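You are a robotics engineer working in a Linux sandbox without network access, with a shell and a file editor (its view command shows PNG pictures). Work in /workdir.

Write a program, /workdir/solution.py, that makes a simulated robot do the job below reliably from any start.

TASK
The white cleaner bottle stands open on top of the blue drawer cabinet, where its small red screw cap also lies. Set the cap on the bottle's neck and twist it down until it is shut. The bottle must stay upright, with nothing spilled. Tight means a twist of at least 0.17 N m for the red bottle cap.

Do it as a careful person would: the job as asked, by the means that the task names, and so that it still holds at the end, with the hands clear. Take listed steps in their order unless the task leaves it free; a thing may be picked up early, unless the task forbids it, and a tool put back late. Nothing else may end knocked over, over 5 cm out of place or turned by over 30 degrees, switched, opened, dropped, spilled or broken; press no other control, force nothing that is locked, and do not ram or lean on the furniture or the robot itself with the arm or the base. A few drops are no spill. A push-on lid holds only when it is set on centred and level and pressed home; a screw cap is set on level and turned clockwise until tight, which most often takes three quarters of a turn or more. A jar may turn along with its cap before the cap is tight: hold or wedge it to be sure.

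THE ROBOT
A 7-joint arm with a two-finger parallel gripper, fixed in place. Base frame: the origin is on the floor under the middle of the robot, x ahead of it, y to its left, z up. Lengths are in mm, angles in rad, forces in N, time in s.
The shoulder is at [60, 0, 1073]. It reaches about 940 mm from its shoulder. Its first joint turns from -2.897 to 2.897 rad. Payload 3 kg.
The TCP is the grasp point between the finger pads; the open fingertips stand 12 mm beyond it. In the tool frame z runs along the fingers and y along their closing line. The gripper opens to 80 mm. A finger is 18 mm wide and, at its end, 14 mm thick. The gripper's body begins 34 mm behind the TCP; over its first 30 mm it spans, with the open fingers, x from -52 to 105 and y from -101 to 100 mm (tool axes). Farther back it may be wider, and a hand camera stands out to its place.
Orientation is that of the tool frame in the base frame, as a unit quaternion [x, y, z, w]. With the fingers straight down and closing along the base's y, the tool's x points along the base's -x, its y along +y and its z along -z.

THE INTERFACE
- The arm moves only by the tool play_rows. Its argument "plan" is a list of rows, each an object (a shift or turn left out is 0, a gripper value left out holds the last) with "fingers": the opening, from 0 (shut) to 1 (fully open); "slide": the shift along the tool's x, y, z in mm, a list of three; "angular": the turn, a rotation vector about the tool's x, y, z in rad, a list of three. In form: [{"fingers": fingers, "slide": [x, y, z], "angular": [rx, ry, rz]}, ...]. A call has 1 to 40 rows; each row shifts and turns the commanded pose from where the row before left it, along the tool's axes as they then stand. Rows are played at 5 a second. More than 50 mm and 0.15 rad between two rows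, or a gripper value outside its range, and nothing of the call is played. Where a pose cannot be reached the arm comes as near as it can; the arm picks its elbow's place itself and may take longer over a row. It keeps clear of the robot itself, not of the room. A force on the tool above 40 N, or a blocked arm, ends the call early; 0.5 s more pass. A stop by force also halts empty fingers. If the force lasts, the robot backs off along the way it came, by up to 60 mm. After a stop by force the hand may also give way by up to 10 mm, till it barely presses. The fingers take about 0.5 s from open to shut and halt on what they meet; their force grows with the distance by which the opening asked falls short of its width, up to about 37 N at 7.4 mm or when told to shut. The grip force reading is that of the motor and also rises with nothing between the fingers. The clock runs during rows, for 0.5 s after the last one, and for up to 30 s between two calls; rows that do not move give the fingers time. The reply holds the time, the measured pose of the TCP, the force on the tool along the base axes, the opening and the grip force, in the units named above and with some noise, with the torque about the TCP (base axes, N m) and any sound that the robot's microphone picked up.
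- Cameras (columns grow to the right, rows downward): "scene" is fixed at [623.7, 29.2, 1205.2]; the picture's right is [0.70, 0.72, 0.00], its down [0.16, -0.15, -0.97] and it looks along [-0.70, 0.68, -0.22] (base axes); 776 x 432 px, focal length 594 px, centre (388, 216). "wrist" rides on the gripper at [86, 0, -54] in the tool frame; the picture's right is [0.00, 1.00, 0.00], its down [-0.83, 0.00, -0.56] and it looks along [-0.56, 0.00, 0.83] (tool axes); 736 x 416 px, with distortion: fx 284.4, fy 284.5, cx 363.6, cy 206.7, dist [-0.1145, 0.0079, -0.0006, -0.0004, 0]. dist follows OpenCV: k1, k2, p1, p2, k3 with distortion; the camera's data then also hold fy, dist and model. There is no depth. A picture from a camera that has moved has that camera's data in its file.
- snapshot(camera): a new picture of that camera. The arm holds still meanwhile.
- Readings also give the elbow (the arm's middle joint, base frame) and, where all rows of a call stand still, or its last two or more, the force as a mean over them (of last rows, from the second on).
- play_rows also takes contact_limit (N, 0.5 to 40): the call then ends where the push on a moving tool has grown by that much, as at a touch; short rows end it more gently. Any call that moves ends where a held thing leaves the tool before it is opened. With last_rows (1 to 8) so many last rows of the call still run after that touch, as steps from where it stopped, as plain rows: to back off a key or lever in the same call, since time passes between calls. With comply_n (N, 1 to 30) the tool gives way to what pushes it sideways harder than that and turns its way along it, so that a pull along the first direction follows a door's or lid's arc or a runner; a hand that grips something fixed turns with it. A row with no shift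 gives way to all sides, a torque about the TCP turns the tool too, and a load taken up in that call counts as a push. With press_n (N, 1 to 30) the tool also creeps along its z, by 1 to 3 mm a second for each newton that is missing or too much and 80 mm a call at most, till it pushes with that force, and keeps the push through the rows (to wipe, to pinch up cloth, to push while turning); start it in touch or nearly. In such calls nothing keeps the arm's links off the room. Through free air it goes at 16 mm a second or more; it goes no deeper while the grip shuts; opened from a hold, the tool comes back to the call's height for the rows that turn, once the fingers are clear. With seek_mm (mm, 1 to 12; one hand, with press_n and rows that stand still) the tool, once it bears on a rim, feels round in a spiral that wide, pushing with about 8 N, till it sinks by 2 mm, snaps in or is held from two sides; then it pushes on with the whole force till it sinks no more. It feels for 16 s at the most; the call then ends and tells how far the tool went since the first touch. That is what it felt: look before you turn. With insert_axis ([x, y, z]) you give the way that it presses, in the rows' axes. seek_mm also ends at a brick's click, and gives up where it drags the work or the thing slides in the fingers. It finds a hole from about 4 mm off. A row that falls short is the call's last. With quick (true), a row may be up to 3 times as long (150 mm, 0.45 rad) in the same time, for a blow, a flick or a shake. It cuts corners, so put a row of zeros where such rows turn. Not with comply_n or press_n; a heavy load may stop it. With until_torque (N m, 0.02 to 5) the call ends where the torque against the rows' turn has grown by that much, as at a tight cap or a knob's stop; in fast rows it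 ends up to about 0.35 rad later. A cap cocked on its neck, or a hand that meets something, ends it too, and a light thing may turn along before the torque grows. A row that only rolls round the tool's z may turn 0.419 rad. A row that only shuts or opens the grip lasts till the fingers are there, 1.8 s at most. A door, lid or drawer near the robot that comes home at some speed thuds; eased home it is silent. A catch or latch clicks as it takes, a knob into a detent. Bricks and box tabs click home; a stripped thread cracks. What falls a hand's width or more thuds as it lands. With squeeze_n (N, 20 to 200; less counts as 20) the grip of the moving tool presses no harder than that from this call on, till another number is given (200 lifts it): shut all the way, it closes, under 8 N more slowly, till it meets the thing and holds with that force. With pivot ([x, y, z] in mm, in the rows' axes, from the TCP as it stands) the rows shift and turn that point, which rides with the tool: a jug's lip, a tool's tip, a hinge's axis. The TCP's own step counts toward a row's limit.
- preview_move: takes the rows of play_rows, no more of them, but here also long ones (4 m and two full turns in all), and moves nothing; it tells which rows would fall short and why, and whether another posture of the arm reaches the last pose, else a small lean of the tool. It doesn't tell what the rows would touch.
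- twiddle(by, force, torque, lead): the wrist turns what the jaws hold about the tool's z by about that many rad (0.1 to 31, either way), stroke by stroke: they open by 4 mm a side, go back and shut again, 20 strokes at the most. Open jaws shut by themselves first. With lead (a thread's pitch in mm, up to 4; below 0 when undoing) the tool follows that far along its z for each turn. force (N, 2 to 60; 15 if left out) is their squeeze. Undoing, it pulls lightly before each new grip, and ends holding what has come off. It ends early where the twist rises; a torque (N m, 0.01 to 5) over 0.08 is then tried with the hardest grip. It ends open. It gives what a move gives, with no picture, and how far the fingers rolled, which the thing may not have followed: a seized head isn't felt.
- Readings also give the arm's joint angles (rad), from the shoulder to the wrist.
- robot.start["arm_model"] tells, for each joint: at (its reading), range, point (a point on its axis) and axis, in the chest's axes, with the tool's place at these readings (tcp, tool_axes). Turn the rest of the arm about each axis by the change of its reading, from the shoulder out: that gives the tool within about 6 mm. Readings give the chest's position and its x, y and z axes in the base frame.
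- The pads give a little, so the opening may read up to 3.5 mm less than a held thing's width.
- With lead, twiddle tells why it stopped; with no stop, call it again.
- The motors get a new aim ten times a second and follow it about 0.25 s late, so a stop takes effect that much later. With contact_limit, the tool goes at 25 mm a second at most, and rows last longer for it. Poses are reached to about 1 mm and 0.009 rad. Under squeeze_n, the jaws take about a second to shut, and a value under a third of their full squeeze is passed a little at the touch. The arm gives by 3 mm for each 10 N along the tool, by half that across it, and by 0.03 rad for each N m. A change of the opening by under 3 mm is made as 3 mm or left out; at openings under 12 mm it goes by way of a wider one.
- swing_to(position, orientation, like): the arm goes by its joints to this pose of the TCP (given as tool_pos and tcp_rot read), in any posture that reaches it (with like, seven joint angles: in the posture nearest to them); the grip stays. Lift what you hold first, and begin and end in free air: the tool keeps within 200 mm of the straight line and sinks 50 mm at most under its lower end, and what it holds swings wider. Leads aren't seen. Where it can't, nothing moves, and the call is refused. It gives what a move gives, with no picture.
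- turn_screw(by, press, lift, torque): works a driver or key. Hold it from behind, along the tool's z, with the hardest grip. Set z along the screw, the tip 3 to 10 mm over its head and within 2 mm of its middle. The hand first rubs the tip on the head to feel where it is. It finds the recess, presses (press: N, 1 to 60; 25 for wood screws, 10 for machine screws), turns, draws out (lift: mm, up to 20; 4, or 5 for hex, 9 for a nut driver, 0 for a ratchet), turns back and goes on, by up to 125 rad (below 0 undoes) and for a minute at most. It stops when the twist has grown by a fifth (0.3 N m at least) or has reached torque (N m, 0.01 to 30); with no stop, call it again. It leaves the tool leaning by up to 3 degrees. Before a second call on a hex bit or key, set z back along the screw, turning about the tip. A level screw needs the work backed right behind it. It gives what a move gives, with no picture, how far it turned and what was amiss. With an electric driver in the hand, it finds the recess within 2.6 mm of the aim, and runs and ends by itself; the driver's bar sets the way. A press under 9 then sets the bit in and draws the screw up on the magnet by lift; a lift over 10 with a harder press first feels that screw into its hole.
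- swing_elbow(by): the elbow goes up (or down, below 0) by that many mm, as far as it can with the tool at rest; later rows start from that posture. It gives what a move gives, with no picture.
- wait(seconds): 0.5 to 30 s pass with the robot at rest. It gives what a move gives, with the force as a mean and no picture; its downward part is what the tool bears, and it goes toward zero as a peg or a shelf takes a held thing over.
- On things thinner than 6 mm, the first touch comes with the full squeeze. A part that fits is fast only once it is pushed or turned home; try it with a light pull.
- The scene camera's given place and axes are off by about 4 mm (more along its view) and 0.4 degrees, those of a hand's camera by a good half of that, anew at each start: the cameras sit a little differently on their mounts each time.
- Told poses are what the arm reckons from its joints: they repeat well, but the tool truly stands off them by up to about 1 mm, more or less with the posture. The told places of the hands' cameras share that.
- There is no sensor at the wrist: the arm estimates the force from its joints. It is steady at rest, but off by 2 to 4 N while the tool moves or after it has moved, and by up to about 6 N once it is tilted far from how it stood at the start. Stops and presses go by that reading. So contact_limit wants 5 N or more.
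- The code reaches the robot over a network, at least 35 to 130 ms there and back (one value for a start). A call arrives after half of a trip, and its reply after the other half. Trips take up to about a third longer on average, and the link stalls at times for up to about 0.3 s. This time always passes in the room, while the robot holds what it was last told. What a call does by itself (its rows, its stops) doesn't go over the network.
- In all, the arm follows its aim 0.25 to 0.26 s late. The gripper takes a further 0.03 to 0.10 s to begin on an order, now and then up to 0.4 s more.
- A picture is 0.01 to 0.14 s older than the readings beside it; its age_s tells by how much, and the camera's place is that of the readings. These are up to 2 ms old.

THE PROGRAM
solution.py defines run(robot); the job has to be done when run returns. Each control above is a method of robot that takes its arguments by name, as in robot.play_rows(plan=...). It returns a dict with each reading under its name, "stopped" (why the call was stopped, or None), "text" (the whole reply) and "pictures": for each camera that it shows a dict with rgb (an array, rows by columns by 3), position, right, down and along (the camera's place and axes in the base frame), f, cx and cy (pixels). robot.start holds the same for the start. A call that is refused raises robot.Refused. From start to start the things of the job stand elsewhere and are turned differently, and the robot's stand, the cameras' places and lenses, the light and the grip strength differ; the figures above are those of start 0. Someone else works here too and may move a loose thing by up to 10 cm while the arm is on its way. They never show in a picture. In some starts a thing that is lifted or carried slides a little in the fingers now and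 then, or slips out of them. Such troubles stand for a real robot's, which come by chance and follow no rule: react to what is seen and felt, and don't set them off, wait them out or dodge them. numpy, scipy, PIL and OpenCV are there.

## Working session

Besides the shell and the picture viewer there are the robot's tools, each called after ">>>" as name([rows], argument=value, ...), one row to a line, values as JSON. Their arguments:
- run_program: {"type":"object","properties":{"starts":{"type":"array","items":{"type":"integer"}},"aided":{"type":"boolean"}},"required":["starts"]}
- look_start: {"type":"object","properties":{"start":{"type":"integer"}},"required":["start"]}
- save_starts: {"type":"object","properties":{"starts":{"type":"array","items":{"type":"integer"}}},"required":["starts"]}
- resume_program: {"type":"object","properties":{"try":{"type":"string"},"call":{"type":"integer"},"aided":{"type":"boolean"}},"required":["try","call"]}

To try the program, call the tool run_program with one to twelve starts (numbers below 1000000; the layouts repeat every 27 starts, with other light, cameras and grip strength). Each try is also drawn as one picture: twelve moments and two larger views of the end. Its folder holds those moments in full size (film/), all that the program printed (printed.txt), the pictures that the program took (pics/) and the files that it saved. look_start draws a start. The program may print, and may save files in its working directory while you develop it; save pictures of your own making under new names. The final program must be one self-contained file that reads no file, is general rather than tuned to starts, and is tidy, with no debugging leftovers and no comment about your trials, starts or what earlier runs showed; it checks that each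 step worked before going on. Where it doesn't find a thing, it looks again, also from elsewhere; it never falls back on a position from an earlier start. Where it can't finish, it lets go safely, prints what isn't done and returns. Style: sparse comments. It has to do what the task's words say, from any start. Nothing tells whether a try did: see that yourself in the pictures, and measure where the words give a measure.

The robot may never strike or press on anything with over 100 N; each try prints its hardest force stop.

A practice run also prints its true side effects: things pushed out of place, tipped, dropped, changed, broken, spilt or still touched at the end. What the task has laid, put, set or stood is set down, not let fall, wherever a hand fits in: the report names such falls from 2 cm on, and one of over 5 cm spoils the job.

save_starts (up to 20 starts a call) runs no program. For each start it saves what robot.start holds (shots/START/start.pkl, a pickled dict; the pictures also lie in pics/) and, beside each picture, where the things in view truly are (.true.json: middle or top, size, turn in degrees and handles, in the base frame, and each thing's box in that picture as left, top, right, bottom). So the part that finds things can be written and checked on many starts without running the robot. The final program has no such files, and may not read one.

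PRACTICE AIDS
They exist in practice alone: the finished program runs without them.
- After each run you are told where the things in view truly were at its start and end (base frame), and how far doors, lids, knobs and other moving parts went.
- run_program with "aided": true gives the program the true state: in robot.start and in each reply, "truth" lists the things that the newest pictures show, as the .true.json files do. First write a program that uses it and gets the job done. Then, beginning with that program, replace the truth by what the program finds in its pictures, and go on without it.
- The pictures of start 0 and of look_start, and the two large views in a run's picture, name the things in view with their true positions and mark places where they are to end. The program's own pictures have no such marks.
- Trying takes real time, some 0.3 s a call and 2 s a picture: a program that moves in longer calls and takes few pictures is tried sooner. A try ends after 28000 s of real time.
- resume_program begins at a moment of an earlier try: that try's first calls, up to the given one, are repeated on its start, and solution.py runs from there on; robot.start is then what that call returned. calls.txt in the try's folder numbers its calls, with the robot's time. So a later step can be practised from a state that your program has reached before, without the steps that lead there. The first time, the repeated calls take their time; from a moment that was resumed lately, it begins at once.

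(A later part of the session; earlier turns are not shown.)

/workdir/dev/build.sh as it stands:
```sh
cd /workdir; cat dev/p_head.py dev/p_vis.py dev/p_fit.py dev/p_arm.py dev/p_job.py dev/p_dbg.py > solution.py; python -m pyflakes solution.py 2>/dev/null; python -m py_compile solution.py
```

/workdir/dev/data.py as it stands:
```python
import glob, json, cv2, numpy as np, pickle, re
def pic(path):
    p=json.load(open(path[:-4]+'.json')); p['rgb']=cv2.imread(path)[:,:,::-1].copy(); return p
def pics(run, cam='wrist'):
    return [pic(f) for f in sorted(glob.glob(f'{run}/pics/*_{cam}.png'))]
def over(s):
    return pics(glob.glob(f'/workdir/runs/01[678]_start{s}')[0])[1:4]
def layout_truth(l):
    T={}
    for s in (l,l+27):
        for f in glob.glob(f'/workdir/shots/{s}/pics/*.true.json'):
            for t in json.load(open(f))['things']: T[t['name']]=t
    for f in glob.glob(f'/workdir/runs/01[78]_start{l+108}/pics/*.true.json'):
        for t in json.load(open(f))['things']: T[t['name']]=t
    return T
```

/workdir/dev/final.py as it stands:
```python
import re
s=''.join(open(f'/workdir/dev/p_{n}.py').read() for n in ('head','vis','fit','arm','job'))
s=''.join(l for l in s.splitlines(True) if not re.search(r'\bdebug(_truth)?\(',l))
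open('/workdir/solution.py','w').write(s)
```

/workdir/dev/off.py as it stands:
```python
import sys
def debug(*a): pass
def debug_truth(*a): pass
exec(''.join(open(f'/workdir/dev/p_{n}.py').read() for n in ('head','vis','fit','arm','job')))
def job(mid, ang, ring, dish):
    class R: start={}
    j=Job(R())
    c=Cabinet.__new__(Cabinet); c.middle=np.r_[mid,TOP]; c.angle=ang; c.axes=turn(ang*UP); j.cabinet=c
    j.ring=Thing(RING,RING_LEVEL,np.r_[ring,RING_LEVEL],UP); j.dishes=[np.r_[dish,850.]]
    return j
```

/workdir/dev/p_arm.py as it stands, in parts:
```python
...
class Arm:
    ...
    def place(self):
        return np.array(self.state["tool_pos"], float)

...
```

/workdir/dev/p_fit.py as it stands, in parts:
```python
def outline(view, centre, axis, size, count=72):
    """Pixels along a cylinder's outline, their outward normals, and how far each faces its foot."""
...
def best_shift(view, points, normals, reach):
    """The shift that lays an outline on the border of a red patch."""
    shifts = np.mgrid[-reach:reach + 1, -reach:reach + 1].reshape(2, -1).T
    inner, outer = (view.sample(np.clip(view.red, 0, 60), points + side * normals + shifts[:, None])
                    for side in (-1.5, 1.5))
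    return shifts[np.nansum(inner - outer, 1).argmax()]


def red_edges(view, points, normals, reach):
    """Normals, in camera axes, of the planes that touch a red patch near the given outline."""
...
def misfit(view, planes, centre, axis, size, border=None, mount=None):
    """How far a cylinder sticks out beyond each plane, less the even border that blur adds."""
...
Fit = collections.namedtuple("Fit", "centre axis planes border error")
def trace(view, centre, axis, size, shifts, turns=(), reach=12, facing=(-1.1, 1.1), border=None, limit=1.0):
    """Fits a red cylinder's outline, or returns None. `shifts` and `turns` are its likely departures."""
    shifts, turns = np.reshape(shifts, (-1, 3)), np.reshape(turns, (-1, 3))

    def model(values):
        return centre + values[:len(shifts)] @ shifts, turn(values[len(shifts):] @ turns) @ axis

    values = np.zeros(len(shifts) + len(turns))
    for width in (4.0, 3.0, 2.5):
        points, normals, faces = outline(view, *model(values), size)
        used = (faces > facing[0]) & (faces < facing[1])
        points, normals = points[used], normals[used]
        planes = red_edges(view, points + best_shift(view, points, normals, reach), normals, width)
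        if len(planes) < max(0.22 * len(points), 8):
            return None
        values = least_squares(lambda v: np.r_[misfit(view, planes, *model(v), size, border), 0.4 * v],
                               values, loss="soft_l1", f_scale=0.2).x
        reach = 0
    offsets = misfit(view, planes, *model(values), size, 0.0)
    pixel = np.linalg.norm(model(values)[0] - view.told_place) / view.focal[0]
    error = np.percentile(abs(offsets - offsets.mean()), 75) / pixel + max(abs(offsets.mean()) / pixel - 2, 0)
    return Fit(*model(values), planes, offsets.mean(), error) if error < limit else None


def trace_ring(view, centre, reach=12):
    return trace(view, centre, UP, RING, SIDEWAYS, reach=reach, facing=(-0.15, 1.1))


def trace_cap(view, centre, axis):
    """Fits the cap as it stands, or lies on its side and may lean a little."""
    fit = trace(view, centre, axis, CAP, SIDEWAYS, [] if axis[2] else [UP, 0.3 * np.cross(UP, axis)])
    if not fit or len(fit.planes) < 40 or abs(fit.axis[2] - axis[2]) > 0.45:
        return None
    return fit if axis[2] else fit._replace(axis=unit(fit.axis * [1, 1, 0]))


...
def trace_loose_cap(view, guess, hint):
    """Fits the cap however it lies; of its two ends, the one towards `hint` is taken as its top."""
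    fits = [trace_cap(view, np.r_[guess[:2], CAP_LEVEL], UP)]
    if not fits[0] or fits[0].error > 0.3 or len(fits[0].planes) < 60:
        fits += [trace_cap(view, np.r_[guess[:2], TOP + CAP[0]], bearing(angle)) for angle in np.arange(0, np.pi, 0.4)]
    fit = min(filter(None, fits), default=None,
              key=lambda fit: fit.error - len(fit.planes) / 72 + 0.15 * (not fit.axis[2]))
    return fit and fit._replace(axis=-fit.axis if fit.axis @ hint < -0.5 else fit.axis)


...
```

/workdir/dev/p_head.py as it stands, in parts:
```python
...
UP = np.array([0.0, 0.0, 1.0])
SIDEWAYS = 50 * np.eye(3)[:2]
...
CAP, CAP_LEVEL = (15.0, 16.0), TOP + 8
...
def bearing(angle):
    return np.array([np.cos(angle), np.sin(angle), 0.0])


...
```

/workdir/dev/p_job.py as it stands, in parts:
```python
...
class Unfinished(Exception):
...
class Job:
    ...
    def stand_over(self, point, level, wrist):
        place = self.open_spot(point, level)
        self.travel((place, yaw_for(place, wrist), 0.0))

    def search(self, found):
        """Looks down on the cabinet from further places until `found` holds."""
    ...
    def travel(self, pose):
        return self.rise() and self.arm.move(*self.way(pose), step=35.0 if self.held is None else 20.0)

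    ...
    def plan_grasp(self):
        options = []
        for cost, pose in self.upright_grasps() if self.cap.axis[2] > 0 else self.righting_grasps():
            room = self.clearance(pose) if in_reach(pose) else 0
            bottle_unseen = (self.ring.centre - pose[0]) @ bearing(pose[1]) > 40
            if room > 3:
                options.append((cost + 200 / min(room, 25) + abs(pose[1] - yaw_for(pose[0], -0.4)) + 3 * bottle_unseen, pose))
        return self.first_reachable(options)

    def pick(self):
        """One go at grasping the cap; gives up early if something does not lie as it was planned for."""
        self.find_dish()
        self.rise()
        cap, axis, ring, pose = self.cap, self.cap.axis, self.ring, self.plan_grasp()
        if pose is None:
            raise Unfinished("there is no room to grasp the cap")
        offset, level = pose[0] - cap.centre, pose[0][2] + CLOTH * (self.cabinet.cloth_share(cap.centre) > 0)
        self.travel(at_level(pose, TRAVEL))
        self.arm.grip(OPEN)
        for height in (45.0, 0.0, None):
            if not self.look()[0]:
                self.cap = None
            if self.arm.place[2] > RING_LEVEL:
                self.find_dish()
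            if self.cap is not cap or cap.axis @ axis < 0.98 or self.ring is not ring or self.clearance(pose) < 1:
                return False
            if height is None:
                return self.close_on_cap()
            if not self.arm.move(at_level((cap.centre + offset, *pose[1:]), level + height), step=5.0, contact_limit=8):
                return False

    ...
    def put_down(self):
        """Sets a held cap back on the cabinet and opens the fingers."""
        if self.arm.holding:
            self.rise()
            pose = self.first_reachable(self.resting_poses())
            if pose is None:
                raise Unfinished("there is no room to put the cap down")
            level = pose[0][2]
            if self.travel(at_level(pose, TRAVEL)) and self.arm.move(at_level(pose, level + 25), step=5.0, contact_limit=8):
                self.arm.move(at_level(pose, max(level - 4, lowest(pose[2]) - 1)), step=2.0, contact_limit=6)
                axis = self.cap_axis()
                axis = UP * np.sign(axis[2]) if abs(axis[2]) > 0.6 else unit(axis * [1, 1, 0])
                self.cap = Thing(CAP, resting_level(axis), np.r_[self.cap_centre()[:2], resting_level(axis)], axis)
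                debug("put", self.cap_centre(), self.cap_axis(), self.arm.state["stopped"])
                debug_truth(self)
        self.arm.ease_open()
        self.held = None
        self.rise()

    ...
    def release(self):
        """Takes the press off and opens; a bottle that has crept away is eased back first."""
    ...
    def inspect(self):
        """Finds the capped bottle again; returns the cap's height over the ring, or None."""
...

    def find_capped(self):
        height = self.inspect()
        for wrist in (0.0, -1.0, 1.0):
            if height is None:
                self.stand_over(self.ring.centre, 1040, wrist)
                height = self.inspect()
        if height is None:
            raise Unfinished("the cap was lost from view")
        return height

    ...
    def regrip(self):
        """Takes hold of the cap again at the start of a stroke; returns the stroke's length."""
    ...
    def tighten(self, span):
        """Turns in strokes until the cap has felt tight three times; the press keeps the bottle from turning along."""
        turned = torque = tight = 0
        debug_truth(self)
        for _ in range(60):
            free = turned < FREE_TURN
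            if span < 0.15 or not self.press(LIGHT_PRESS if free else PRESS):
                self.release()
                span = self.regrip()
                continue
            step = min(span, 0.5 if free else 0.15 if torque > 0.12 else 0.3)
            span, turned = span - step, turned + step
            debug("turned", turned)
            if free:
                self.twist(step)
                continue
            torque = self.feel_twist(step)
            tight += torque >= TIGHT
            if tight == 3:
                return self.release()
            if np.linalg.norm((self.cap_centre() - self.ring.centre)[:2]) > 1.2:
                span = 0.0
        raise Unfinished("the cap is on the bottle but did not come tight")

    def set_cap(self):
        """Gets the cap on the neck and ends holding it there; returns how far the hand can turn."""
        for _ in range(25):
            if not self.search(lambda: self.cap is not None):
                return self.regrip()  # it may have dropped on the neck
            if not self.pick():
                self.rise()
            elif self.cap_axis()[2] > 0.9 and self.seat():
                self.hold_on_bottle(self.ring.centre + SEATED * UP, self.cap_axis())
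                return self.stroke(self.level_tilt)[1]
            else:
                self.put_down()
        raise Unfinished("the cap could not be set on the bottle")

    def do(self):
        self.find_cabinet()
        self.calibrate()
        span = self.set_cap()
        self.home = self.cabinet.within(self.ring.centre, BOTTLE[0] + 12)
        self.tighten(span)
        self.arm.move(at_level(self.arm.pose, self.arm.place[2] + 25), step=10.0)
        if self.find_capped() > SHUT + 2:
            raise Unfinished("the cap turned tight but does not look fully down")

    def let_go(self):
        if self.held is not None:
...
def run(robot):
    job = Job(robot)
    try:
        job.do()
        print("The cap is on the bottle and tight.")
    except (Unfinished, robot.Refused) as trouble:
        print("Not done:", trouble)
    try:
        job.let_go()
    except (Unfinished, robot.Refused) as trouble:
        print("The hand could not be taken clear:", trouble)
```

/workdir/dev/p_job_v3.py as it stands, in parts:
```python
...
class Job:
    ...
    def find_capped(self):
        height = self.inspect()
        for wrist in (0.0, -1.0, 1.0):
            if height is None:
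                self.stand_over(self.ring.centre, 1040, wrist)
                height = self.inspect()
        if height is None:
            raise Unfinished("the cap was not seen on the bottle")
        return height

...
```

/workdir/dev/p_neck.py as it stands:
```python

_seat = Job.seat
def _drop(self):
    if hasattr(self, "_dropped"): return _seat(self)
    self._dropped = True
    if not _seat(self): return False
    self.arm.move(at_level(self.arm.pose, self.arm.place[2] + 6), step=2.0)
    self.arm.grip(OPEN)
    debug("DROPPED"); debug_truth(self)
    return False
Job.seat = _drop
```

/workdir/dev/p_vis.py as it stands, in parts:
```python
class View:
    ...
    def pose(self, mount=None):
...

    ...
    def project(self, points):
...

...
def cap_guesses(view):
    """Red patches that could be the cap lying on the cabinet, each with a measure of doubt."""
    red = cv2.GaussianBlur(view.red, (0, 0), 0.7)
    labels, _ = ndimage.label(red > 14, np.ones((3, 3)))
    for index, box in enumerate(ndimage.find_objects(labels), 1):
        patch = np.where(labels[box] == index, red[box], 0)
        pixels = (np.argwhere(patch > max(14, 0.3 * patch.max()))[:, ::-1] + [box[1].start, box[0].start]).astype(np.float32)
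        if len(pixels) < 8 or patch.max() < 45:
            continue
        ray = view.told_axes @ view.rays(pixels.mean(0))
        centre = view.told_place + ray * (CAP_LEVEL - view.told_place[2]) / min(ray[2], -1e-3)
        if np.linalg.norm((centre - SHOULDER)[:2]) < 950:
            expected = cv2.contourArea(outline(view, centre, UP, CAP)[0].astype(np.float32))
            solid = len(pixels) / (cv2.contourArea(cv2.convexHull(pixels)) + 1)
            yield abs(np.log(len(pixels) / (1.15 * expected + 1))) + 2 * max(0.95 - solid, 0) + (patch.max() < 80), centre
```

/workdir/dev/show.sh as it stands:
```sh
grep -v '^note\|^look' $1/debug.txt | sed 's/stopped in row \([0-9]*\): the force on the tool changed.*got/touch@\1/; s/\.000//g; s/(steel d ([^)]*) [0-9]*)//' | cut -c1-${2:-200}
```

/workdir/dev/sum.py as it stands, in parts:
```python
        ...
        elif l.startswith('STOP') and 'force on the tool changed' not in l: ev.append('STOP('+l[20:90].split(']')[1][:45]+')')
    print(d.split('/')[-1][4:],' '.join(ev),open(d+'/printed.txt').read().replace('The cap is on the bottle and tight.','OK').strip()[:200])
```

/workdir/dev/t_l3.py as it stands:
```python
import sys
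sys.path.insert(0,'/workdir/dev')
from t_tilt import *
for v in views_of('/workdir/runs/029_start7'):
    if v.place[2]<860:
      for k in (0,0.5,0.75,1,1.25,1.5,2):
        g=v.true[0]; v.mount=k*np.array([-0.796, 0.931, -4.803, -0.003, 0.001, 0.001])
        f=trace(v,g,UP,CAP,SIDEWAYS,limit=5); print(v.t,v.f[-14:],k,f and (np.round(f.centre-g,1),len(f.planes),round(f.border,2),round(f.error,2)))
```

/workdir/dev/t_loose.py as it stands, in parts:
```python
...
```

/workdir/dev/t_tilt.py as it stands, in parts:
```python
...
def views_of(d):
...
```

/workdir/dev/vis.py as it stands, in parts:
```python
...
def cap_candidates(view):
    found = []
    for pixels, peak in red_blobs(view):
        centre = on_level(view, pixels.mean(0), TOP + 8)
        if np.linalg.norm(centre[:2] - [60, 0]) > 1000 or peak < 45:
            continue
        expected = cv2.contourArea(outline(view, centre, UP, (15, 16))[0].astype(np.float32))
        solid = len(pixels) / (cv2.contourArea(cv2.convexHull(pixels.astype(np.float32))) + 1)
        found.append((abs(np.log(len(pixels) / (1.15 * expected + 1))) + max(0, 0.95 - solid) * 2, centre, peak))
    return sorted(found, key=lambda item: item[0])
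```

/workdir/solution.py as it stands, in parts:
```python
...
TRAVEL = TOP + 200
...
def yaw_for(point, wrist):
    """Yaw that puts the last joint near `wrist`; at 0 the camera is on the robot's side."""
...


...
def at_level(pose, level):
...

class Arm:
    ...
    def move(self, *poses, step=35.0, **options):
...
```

```bash
cd /workdir && python - <<'EOF'
def sub(path, old, new):
    s=open(path).read(); assert s.count(old)==1,(path,old,s.count(old)); open(path,'w').write(s.replace(old,new))
F='dev/p_fit.py'; J='dev/p_job.py'
s=open(F).read()
sub(F,s[s.index("    values = np.zeros(len(shifts) + len(turns))"):s.index("def trace_ring(")],'''    values, inset = np.zeros(len(shifts) + len(turns)), 0.0
    pixel = np.linalg.norm(centre - view.told_place) / view.focal[0]
    for width in (5.0, 3.0, 2.5):
        points, normals, faces = outline(view, *model(values), size)
        used = (faces > facing[0]) & (faces < facing[1])
        points, normals = points[used] - inset * normals[used], normals[used]
        planes = red_edges(view, points + best_shift(view, points, normals, reach), normals, width)
        if len(planes) < max(0.22 * len(points), 8):
            return None
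        values = least_squares(lambda v: np.r_[misfit(view, planes, *model(v), size, border), 0.4 * v],
                               values, loss="soft_l1", f_scale=0.2).x
        offsets = misfit(view, planes, *model(values), size, 0.0) / pixel
        reach, inset = 0, offsets.mean()
    error = np.percentile(abs(offsets - inset), 75) + max(abs(inset) - 2, 0)
    return Fit(*model(values), planes, inset * pixel, error) if error < limit else None


''')
sub(J,'''            if not self.search(lambda: self.cap is not None):
                return self.regrip()  # it may have dropped on the neck
''','''            if self.cap is None and self.is_capped():
                return self.regrip()
''')
sub(J,'''        """One go at grasping the cap; gives up early if something does not lie as it was planned for."""
''','''        """One go at grasping the cap; gives up early if something does not lie as it was planned for."""
        if not self.search(lambda: self.cap is not None):
            raise Unfinished("the cap was not found on the cabinet")
''')
sub(J,'''    def find_capped(self):
''','''    def is_capped(self):
        """Whether a lost cap has dropped on the neck."""
        self.stand_over(self.ring.centre, 1025, 0.0)
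        return self.inspect() is not None

    def find_capped(self):
''')
sub(J,'raise Unfinished("the cap was lost from view")','raise Unfinished("the cap was not seen on the bottle")')
EOF
python dev/t_l3.py | sed 's/np.float64//g'; python dev/t_loose.py
```

```text
37.2 /026_wrist.png 0 (array([-2. , -4.9,  0. ]), 72, (1.31), (1.15))
37.2 /026_wrist.png 0.5 (array([-1.5, -3.8,  0. ]), 72, (0.96), (0.41))
37.2 /026_wrist.png 0.75 (array([-1.3, -3.2,  0. ]), 72, (0.78), (0.4))
37.2 /026_wrist.png 1 (array([-1.1, -2.7,  0. ]), 72, (0.61), (0.39))
37.2 /026_wrist.png 1.25 (array([-0.9, -2.1,  0. ]), 72, (0.43), (0.39))
37.2 /026_wrist.png 1.5 (array([-0.7, -1.6,  0. ]), 72, (0.26), (0.38))
37.2 /026_wrist.png 2 (array([-0.3, -0.5,  0. ]), 72, (-0.09), (0.36))
40.0 /028_wrist.png 0 (array([-2.3, -7.8,  0. ]), 72, (1.75), (3.16))
40.0 /028_wrist.png 0.5 (array([-1.7, -5.5,  0. ]), 72, (1.19), (1.73))
40.0 /028_wrist.png 0.75 (array([-1.4, -4.4,  0. ]), 72, (0.91), (0.99))
40.0 /028_wrist.png 1 (array([-1.1, -3.2,  0. ]), 72, (0.63), (0.56))
40.0 /028_wrist.png 1.25 (array([-0.8, -2.1,  0. ]), 72, (0.35), (0.57))
40.0 /028_wrist.png 1.5 (array([-0.5, -0.9,  0. ]), 72, (0.06), (0.58))
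40.0 /028_wrist.png 2 (array([0.1, 1.4, 0. ]), 72, (-0.5), (0.55))
41.3 /030_wrist.png 0 (array([-2. , -7.2,  0. ]), 68, (1.6), (2.81))
41.3 /030_wrist.png 0.5 (array([-1.4, -5. ,  0. ]), 68, (1.04), (1.41))
41.3 /030_wrist.png 0.75 (array([-1.2, -3.8,  0. ]), 68, (0.76), (0.7))
41.3 /030_wrist.png 1 (array([-0.9, -2.7,  0. ]), 67, (0.49), (0.67))
41.3 /030_wrist.png 1.25 (array([-0.5, -1.5,  0. ]), 67, (0.2), (0.66))
41.3 /030_wrist.png 1.5 (array([-0.3, -0.3,  0. ]), 67, (-0.08), (0.66))
41.3 /030_wrist.png 2 (array([0.3, 2. , 0. ]), 69, (-0.67), (0.68))
029_start15 u u u u u u u u u u u u u
029_start18 -1025 u u u u u u
029_start19 u u u u u u u
029_start20 u u -1025 u u u u
029_start21 u u u u u u u
029_start23 u u u u u -814 -814
029_start24 u u u u u -814 -814 u u u u -816 -816
029_start7 -1024 u u u -858 -813 -813
030_start0 -1026 u u u u u u u u u u u s s s s s u u u u
030_start1 -1027 u u u u u u -1089 u u u -819 -819 s s BAD(124.2,90,54,0.89) BAD(125.8,90,52,0.80) u u u u
030_start2 u u u u u u u -1090 -1090 u u u u s s s s s s s -1090 -1090 s s s s s u u u u u s s s -824 -824 u u u u
030_start25 -1024 u u u u u u -1090 -1090 u u -820 -820 s s s BAD(122.5,90,58,0.69) BAD(123.9,90,67,0.53) u u u u
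031_start3 BAD(13.5,0,72,0.56) u u u u -816 -816 n n n
031_start4 u u -1025 u u u u n n NECK! n NECK!
```

```bash
cd /workdir && cat > dev/t_l2.py <<'EOF'
import sys
sys.path.insert(0,'/workdir/dev')
from t_tilt import *
tiles=[]
for d,ts in (('031_start3',(13.5,)),('029_start23',None),('029_start24',None)):
  for v in views_of('/workdir/runs/'+d):
    if (v.t in ts if ts else v.place[2]<820):
        g=v.true[0]
        a=[trace(v,np.r_[g[:2],808],UP,CAP,SIDEWAYS,limit=5)]+[trace_cap(v,np.r_[g[:2],815],bearing(an)) for an in np.arange(0,np.pi,0.4)]
        print(d,v.t,v.place,[(len(f.planes),round(float(f.error),2),round(float(f.border),2),np.round(f.centre-g)[:2].tolist(),np.round(f.axis,1).tolist()) for f in filter(None,a)])
        p=v.project(g).astype(int); im=cv2.imread(v.f); im[v.hidden>0]//=2; im=cv2.copyMakeBorder(im,100,100,100,100,0)
        tiles.append(cv2.resize(im[p[1]+20:p[1]+180,p[0]+20:p[0]+180],(260,260)))
cv2.imwrite('/tmp/a.png',np.hstack(tiles))
EOF
python dev/t_l2.py; for d in runs/029_* runs/030_* runs/026_*; do grep "^look" $d/debug.txt | tail -1 | cut -c1-60; done
```

```text
031_start3 13.5 [ 134.1  740.8 1026.4] [(72, 0.87, 1.32, [1.0, 0.0], [0.0, 0.0, 1.0]), (72, 0.59, 2.16, [2.0, 1.0], [0.9, 0.3, 0.0]), (72, 0.58, 2.15, [2.0, 1.0], [0.9, 0.3, 0.0]), (72, 0.58, 2.12, [2.0, 1.0], [0.9, 0.5, 0.0]), (72, 0.63, 2.25, [2.0, 1.0], [-0.9, -0.3, -0.0])]
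029_start23 33.7 [198.7 758.  814.2] [(72, 1.66, 1.15, [-5.0, 2.0], [0.0, 0.0, 1.0])]
029_start23 35.2 [198.6 757.9 814.2] [(67, 1.16, 0.97, [-4.0, 2.0], [0.0, 0.0, 1.0])]
029_start24 37.0 [308.4 633.5 814.2] [(72, 1.61, 1.13, [4.0, 2.0], [0.0, 0.0, 1.0])]
029_start24 38.6 [308.5 633.4 814.3] [(68, 1.34, 1.09, [3.0, 2.0], [0.0, 0.0, 1.0])]
029_start24 72.3 [307.7 577.3 816. ] [(72, 2.13, 1.33, [3.0, 5.0], [0.0, 0.0, 1.0])]
029_start24 73.7 [307.8 577.2 816. ] [(66, 1.82, 1.18, [3.0, 6.0], [0.0, 0.0, 1.0])]
look [-0.174, 0.223, 0.895, -0.003, 0.001, 0.001] None [89.1
look [-1.395, 0.539, 1.087, -0.004, 0.007, 0.002] None [209.
look [-0.37, 0.632, 0.307, 0.003, -0.0, 0.002] None [236.61,
look [-1.613, -0.777, 4.028, -0.001, -0.004, -0.0] None [242
look [1.891, 0.669, 3.676, 0.002, 0.004, -0.002] None [75.24
look [-1.002, 1.263, -2.269, 0.003, 0.002, -0.001] None [315
look [-0.128, 1.093, -2.239, -0.001, 0.0, 0.005] None [337.8
look [-0.781, 0.972, -5.141, -0.002, 0.0, 0.001] None [25.23
look [2.596, -0.378, 0.898, 0.001, 0.003, -0.002] None [70.2
look [2.037, -1.02, 3.485, -0.002, 0.003, 0.003] None [45.84
look [-0.515, 0.87, 0.422, -0.003, 0.003, 0.003] None [202.1
look [0.713, -2.474, -0.377, -0.004, 0.002, 0.0] None [118.9
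look [-0.195, -3.191, -1.124, -0.002, 0.002, -0.0] None [108
look [0.364, 0.338, 0.332, 0.001, 0.0, -0.002] None [205.07,
look [-0.349, 0.056, 1.386, -0.003, 0.002, 0.001] [267.64, 5
look [-0.528, 0.693, -3.997, 0.002, -0.001, 0.0] None [147.6
look [0.24, 0.436, 2.197, -0.0, -0.001, 0.003] None [58.53, 
look [-1.253, 1.783, 5.85, -0.002, 0.005, 0.004] None [234.1
```

View /tmp/a.png

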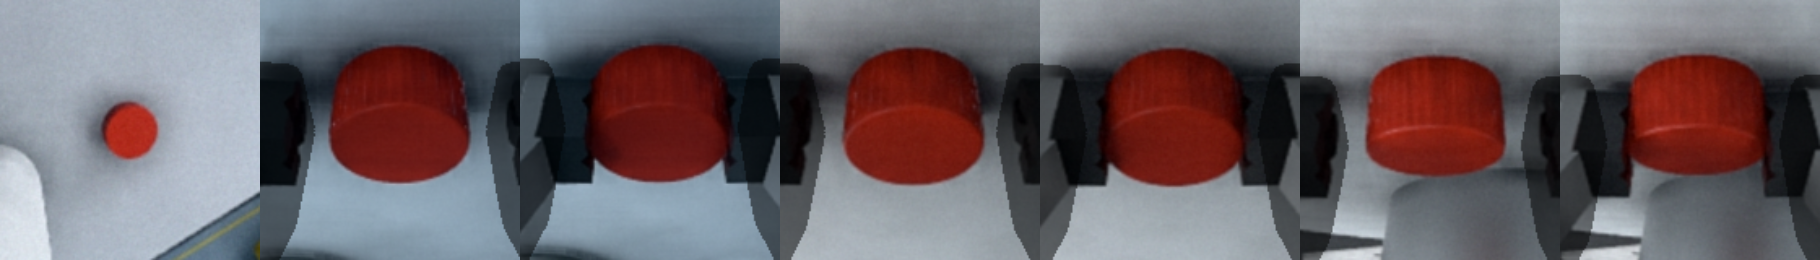

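```bash
cd /workdir && python - <<'EOF'
def sub(path, old, new):
    s=open(path).read(); assert s.count(old)==1,(path,old,s.count(old)); open(path,'w').write(s.replace(old,new))
F='dev/p_fit.py'
sub(F,"max(abs(inset) - 2, 0)","max(abs(inset) - 1.5 - 0.7 / pixel, 0)")
sub(F,"key=lambda fit: fit.error - len(fit.planes) / 72 + 0.15 * (not fit.axis[2]))","key=lambda fit: fit.error + abs(fit.border) / 2 - len(fit.planes) / 72 + 0.15 * (not fit.axis[2]))")
EOF
python dev/t_loose.py; sh dev/build.sh; cat dev/p_neck.py >> solution.py
```

```text
029_start15 u u u u u u u u u u u u u
029_start18 -1025 u u u u u u
029_start19 u u u u u u u
029_start20 u u -1025 u u u u
029_start21 u u u u u u u
029_start23 u u u u u u u
029_start24 u u u u u u u u u u u u u
029_start7 -1024 u u u u -813 -813
030_start0 -1026 u u u u u u u u u u u s s s s s u u u u
030_start1 -1027 u u u u u u -1089 u u u -819 -819 s s BAD(124.2,90,54,0.89) BAD(125.8,90,60,0.59) u u u u
030_start2 u u u u u u u -1090 -1090 u u u u s s s s s s s -1090 -1090 s s s s s u u u u u s s s s s u u u u
030_start25 -1024 u u u u u u -1090 -1090 u u -820 -820 s s s BAD(122.5,90,58,0.69) BAD(123.9,90,67,0.53) u u u u
031_start3 u u u u u u u n n n
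031_start4 u u -1025 u u u u n n NECK! n NECK!
```

>>> run_program(starts=[3,4], aided=true)

```text
start 3: the program ran to its end; ended at 271 s after 160 calls; force stops 0; side effects: none; picture: runs/032_start3/film.png
truly, at the start (base frame, mm): cleaner bottle middle [135.0, 754.0, 874.0], turned -147.0 degrees; blue wiping cloth middle [292.0, 482.0, 801.0], its own corners [[166.0, 360.0, 801.0], [405.0, 355.0, 802.0], [412.0, 597.0, 801.0], [173.0, 601.0, 801.0]], 100% lying open
truly, at the end (base frame, mm): cleaner bottle middle [134.0, 757.0, 874.0], turned -170.0 degrees; red bottle cap middle [134.0, 757.0, 944.0], turned 147.0 degrees; steel dish middle [237.0, 770.0, 825.0], turned 0.0 degrees; tub lid middle [-90.0, 750.0, 776.0], turned 0.0 degrees; parts tub middle [-90.0, 750.0, 749.0], turned 0.0 degrees; blue wiping cloth middle [292.0, 482.0, 801.0], its own corners [[166.0, 360.0, 801.0], [405.0, 355.0, 802.0], [412.0, 597.0, 801.0], [173.0, 601.0, 801.0]], 100% lying open
truly, parts that move: print button slides from 0 (shut) to 3 (open) mm: -0 at the start, -0 to -0 on the way, -0 at the end
The cap is on the bottle and tight.

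start 4: the program ran to its end; ended at 560 s after 348 calls; force stops 0; side effects: none; picture: runs/032_start4/film.png
truly, at the start (base frame, mm): cleaner bottle middle [461.0, 665.0, 874.0], turned 94.0 degrees; sponge middle [-90.0, 630.0, 736.0]; blue wiping cloth middle [292.0, 532.0, 801.0], its own corners [[166.0, 410.0, 801.0], [405.0, 405.0, 802.0], [412.0, 647.0, 801.0], [173.0, 651.0, 801.0]], 100% lying open
truly, at the end (base frame, mm): cleaner bottle middle [462.0, 669.0, 874.0], turned 48.0 degrees; red bottle cap middle [462.0, 669.0, 944.0], turned 143.0 degrees; steel dish middle [451.0, 820.0, 825.0], turned 0.0 degrees; blue wiping cloth middle [292.0, 532.0, 801.0], its own corners [[166.0, 410.0, 801.0], [405.0, 405.0, 802.0], [412.0, 647.0, 801.0], [173.0, 651.0, 801.0]], 100% lying open
truly, parts that move: top cabinet drawer slides from 0 (shut) to 420 (open) mm: 0 at the start, 0 to 0 on the way, 0 at the end
The cap is on the bottle and tight.
```

```bash
cd /workdir && python dev/sum.py 032; sh dev/show.sh runs/032_start4 200 | grep -v "^settle" | awk '/^press/{n++; last=$0; next} {if(n){print "  press x" n " last: " last; n=0} print}' | sed -n '/DROPPED/,$p' | cut -c1-190 | head -120
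```

```text
start3 G t15 | | | | g.02/.41 (231) g.09/.08 (247) g.24/.76 (263) g.21/.21 (262) g.20/.12 (263) | OK
start4 G t25 t15 | | | | g.03/.41 (234) g.13/.76 (251) g.11/1.19 (254) | g.21/.40 (262) | g.05/1.84 (261) | | g.22/.47 (261) | g.20/1.20 (261) | OK
DROPPED
TRUE rel 0 bottle 94 (460 665 874) 0 cap 90 (460 665 946) 0
PIC 69.100 ([444.0, 639.1, 1025.0] 4.171 -0) 0.019 ((cleaner (460 665 874) 0) (red bot (460 665 946) 0) )
inspect 0.434 ([-0.712, 0.038, 0.0] 0.119) (14.523 0.162)
PIC 75 ([459.7, 666.4, 977.3] 5.327 -0.138) -1.127 ((cleaner (460 665 874) 0) (red bot (460 665 946) 0) )
inspect 0.805 ([0.193, 0.001, 0.0] 0.127) (14.654 0.219)
TRUE rel 0 bottle 94 (460 665 874) 0 cap 90 (460 665 947) 0
  press x6 last: press 14 [0.16, 0.15, 14.45] [-0.004, -0.004] (-2.500 -0.400 13.600) (0.030 -0.070 -0.010) 28.800 26.500 None
turned 0.500
twist 0.500 [0.7, 0.33, 14.26] [-0.005, 0.003] (-2.600 -0.100 14.100) (0.170 -0.170 0.010) 28.800 25.700 None
  press x1 last: press 14 [0.3, -0.32, 14.05] [-0.005, -0.003] (-0.500 0.600 13) (0.170 -0.210 0.020) 28.800 25.500 None
turned 1
twist 0.500 [0.54, 0.16, 13.76] [-0.007, 0.002] (0.900 -0.700 13.300) (0.190 -0.270 -0.010) 28.800 25.900 None
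turned 1.500
twist 0.500 [0.88, -0.14, 13.56] [-0.004, 0.004] (1.600 -0.600 13.200) (0.230 -0.060 0.100) 28.800 25.900 None
  press x2 last: press 14 [0.54, -0.14, 13.56] [0.0, 0.003] (2.800 -0.800 12.700) (0.030 -0.140 0.030) 28.800 25.700 None
turned 1.900
twist 0.400 [0.37, -0.19, 13.26] [0.002, 0.0] (2.200 -3.600 13.300) (0.190 -0.040 -0.010) 28.800 26.100 None
  press x7 last: press -1.200 [0.11, 0.2, 14.25] [-0.004, 0.001] (0.200 -1.200 -0.800) (0.170 -0.040 -0.040) 28.800 26.200 None
TRUE rel 108 bottle 93 (460 666 875) 1 cap -19 (459 666 946) 1
PIC 127.900 ([460.2, 666.1, 976.6] 5.325 -0.140) -1.133 ((cleaner (461 666 874) 0) (red bot (461 666 945) 0) )
inspect 0.431 ([0.78, 0.875, 0.0] 0.105) (13.476 0.245)
  press x5 last: press 14 [0.01, 0.31, 13.58] [-0.003, -0.003] (0.600 -1.700 14.800) (-0.080 -0.020 0.060) 29.100 25.500 None
turned 2.400
twist 0.500 [0.41, 0.38, 13.08] [-0.003, 0.001] (-0.700 -1.100 13.300) (0.200 -0.160 -0.050) 29.100 26 None
turned 2.900
twist 0.500 [0.62, 0.07, 12.68] [-0.005, 0.003] (1.600 0.100 12.300) (0.140 -0.080 0.010) 29.100 25.400 None
  press x2 last: press 14 [0.57, 0.09, 12.68] [0.002, -0.0] (2.900 -1.500 14) (0.160 -0.130 0.040) 29.100 26.700 None
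turned 3.400
twist 0.500 [0.87, -0.2, 12.38] [0.001, -0.001] (1.600 -0.400 13.100) (0.040 -0.280 -0.030) 29.100 25.100 None
  press x1 last: press 14 [0.19, 0.18, 12.28] [-0.002, 0.002] (2 -0.600 13.100) (0.030 -0.290 -0.040) 29.100 26.100 None
turned 3.800
twist 0.400 [0.19, 0.16, 11.98] [-0.001, 0.005] (2.600 -3.400 14.800) (0.190 -0.080 0.010) 29.100 25.700 None
  press x6 last: press 0.400 [-0.22, 0.3, 12.38] [-0.0, -0.001] (-0.400 2.500 1.300) (-0.320 0 -0.160) 29.100 25.800 None
TRUE rel 216 bottle 92 (460 667 874) 1 cap -128 (460 667 944) 1
PIC 173.100 ([460.3, 666.8, 975.7] 5.329 -0.140) -1.150 ((cleaner (461 668 874) 0) (red bot (461 668 944) 0) )
inspect 0.409 ([0.091, 1.341, 0.0] 0.120) (12.281 0.167)
  press x14 last: press 35 [-0.012, 0.107, 8.8] [0.0, -0.002] (-1.800 -0.700 34.200) (0.060 -0.250 0.010) 28.800 26.400 None
turned 4.100
twist 0.300 [0.28, -0.256, 8.7] [-0.001, -0.009] (-0.400 2.500 32.500) (-0.200 -0.060 0.030) 28.800 26.100 None
gauge 0.030 0.414 (-0.700 1.300 32.200)
TRUE rel 234 bottle 91 (462 668 874) 0 cap -147 (462 667 944) 0
  press x3 last: press 35 [0.489, 0.187, 8.4] [-0.002, -0.0] (-0.800 0.400 34.900) (0.030 -0.310 -0.030) 28.800 25.800 None
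turned 4.400
twist 0.300 [0.753, 0.159, 8.201] [-0.0, 0.003] (-0.400 -0.500 33) (0.200 -0.230 0.150) 28.800 25.800 None
gauge 0.130 0.762 (-0.500 -0.400 33.100)
TRUE rel 251 bottle 91 (462 668 874) 0 cap -164 (462 668 944) 0
  press x2 last: press 35 [0.22, -0.313, 8.1] [0.005, -0.001] (1 1.900 34.800) (0.030 -0.110 -0.020) 28.800 26.200 None
turned 4.550
twist 0.150 [-0.275, -0.938, 2.601] [0.002, 0.003] (2.400 -1.600 27.800) (0.100 -0.020 0.160) 28.800 25.800 None
gauge 0.110 1.192 (2.400 -1.300 27.600)
TRUE rel 254 bottle 86 (460 667 874) 0 cap -172 (460 667 944) 0
  press x12 last: press 1.100 [-0.167, -0.448, 2.501] [0.001, 0.004] (-1.700 0.100 2.100) (-0.020 -0.110 0) 28.800 26.200 None
TRUE rel 254 bottle 86 (461 667 874) 0 cap -172 (461 667 944) 0
PIC 265.600 ([461.0, 667.9, 977.1] 5.322 -0.140) -1.148 ((cleaner (461 667 874) 0) (red bot (461 667 944) 0) )
inspect 0.531 ([-0.49, -0.199, 0.0] 0.105) (11.835 0.154)
  press x13 last: press 35 [0.05, 0.16, 10.6] [-0.002, -0.004] (0.800 -0.300 33.700) (0.250 -0.160 0.030) 29.100 26.300 None
turned 4.850
twist 0.300 [-0.34, -0.19, 10.5] [-0.004, 0.002] (-0.100 -0.900 31.400) (-0.010 0.020 0.150) 29.100 26.400 None
gauge 0.210 0.402 (1.300 -1.700 28.800)
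TRUE rel 262 bottle 77 (460 667 874) 0 cap 171 (460 667 943) 0
  press x14 last: press -1.100 [0.238, 0.406, 6.702] [-0.001, 0.002] (-1.800 1.700 0.200) (-0.190 -0.300 -0.040) 29.100 25.900 None
TRUE rel 262 bottle 77 (461 667 876) 0 cap 171 (461 667 945) 0
PIC 326.700 ([460.2, 668.0, 976.3] 5.320 -0.140) -1.140 ((cleaner (460 668 874) 0) (red bot (460 668 944) 0) )
inspect 0.563 ([0.007, 1.281, 0.0] 0.113) (11.714 0.194)
  press x14 last: press 35 [0.18, -0.22, 11.8] [-0.001, -0.0] (-3.500 0 33.700) (0 0.030 -0.130) 28.800 25.700 None
turned 5
twist 0.150 [1.923, -0.418, 8.799] [-0.002, 0.004] (-0.700 2.600 29.400) (-0.150 -0.030 0.060) 28.800 26.300 None
gauge 0.050 1.845 (0.800 1.700 29.700)
TRUE rel 261 bottle 70 (462 668 874) 0 cap 165 (462 668 943) 0
  press x11 last: press 0.500 [-0.513, 0.173, 8.7] [0.004, 0.005] (1.800 -0.600 1) (-0.090 0.020 0.020) 28.800 25.700 None
TRUE rel 261 bottle 70 (461 668 874) 1 cap 165 (460 669 944) 1
PIC 388.900 ([460.4, 668.8, 975.9] 5.327 -0.145) -1.152 ((cleaner (461 668 874) 0) (red bot (461 668 944) 0) )
inspect 0.585 ([0.841, -0.118, 0.0] 0.118) (11.795 0.165)
  press x22 last: press 2.700 [-0.187, -0.474, 7.999] [0.002, -0.001] (-0.300 -0.500 3.100) (0.250 -0.230 -0.030) 29.100 26 None
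TRUE rel 261 bottle 70 (461 668 874) 0 cap 165 (461 668 944) 0
PIC 435.700 ([459.9, 669.2, 974.4] 5.321 -0.139) -1.140 ((cleaner (462 668 874) 0) (red bot (462 668 944) 0) )
inspect 0.562 ([0.101, -0.113, 0.0] 0.143) (11.822 0.215)
  press x15 last: press 35 [0.196, 0.097, 9.201] [-0.003, -0.002] (0.600 -0.300 33.600) (0.100 0.130 -0.030) 29.100 25.900 None
turned 5.300
twist 0.300 [0.29, -0.378, 6.002] [0.001, 0.003] (-1.600 -1.200 31.600) (-0.070 -0.030 0.170) 29.100 26.200 None
gauge 0.220 0.475 (-1.800 -0.900 31.600)
TRUE rel 261 bottle 54 (462 668 874) 0 cap 149 (462 668 943) 0
  press x14 last: press 0.900 [-0.432, -0.256, 6.0] [0.004, -0.0] (1.200 -0.600 1.600) (-0.160 0.030 -0.090) 29.100 26.100 None
TRUE rel 261 bottle 54 (462 668 874) 0 cap 149 (462 668 944) 0
PIC 502.700 ([462.1, 668.6, 976.3] 5.322 -0.143) -1.138 ((cleaner (463 669 874) 0) (red bot (463 669 944) 0) )
inspect 0.530 ([1.409, 0.124, 0.0] 0.148) (11.732 0.163)
  press x12 last: press 35 [0.3, 0.2, 12.0] [-0.0, -0.0] (-2.700 -2.100 35.300) (-0.160 -0.080 -0.060) 28.800 25.500 None
turned 5.450
twist 0.150 [0.1, 1.09, 10.5] [0.003, 0.003] (-0.300 -2.500 32.400) (0.050 -0.060 0.230) 28.500 26 None
gauge 0.200 1.208 (-0.100 -2.200 32.500)
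TRUE rel 261 bottle 48 (463 670 874) 0 cap 143 (463 670 943) 0
  press x11 last: press 1.800 [-0.31, -0.33, 10.5] [0.004, 0.005] (-1.600 -2.600 3.200) (0.050 -0.330 -0.020) 28.500 25.600 None
TRUE rel 261 bottle 48 (463 669 874) 0 cap 143 (463 669 944) 0
PIC 556.600 ([463.0, 668.4, 972.4] 5.177 -0.138) -0.995 ((cleaner (462 669 874) 0) (red bot (462 669 944) 0) )
inspect 0.544 ([-1.245, 0.545, 0.0] 0.158) (11.816 0.182)
```

```bash
cd /workdir && python - <<'EOF'
def sub(path, old, new):
    s=open(path).read(); assert s.count(old)==1,(path,old,s.count(old)); open(path,'w').write(s.replace(old,new))
V='dev/p_vis.py'; J='dev/p_job.py'
sub(V,'''        pixels = (np.argwhere(patch > max(14, 0.3 * patch.max()))[:, ::-1] + [box[1].start, box[0].start]).astype(np.float32)
''','''        pixels = np.argwhere(patch > max(14, 0.3 * patch.max()))[:, ::-1] + [box[1].start, box[0].start]
''')
sub(V,'''            solid = len(pixels) / (cv2.contourArea(cv2.convexHull(pixels)) + 1)
            yield abs(np.log(len(pixels) / (1.15 * expected + 1))) + 2 * max(0.95 - solid, 0) + (patch.max() < 80), centre
''','''            solid = len(pixels) / (cv2.contourArea(cv2.convexHull(pixels.astype(np.float32))) + 1)
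            wrong_size = abs(np.log(len(pixels) / (1.15 * expected + 1)))
            yield wrong_size + 2 * max(0.95 - solid, 0) + (patch.max() < 80), centre
''')
sub(J,'''                options.append((cost + 200 / min(room, 25) + abs(pose[1] - yaw_for(pose[0], -0.4)) + 3 * bottle_unseen, pose))
''','''                cost += 200 / min(room, 25) + abs(pose[1] - yaw_for(pose[0], -0.4)) + 3 * bottle_unseen
                options.append((cost, pose))
''')
sub(J,'''            level = pose[0][2]
            if self.travel(at_level(pose, TRAVEL)) and self.arm.move(at_level(pose, level + 25), step=5.0, contact_limit=8):
''','''            level = pose[0][2]
            above = at_level(pose, level + 25)
            if self.travel(at_level(pose, TRAVEL)) and self.arm.move(above, step=5.0, contact_limit=8):
''')
sub(J,'''        """Turns in strokes until the cap has felt tight three times; the press keeps the bottle from turning along."""
        turned = torque = tight = 0
''','''        """Turns in strokes until the cap has felt tight three times; returns the last torque felt.

        Pressing down keeps the bottle from turning along.
        """
        turned = torque = tight = 0
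''')
sub(J,'''                return self.release()
''','''                self.release()
                return torque
''')
sub(J,'''        self.tighten(span)
''','''        torque = self.tighten(span)
''')
sub(J,'''            raise Unfinished("the cap turned tight but does not look fully down")
''','''            raise Unfinished("the cap turned tight but does not look fully down")
        return torque
''')
sub(J,'''        job.do()
        print("The cap is on the bottle and tight.")
''','''        print(f"The cap is on the bottle and tight, at about {job.do():.2f} N m.")
''')
s=open('dev/sum.py').read().replace("'The cap is on the bottle and tight.','OK'","'The cap is on the bottle and tight, at about','OK'"); open('dev/sum.py','w').write(s)
EOF
python dev/final.py; awk 'length>120{print FILENAME": "FNR": "length}' solution.py; sh dev/build.sh
```

```text
(no output)
```

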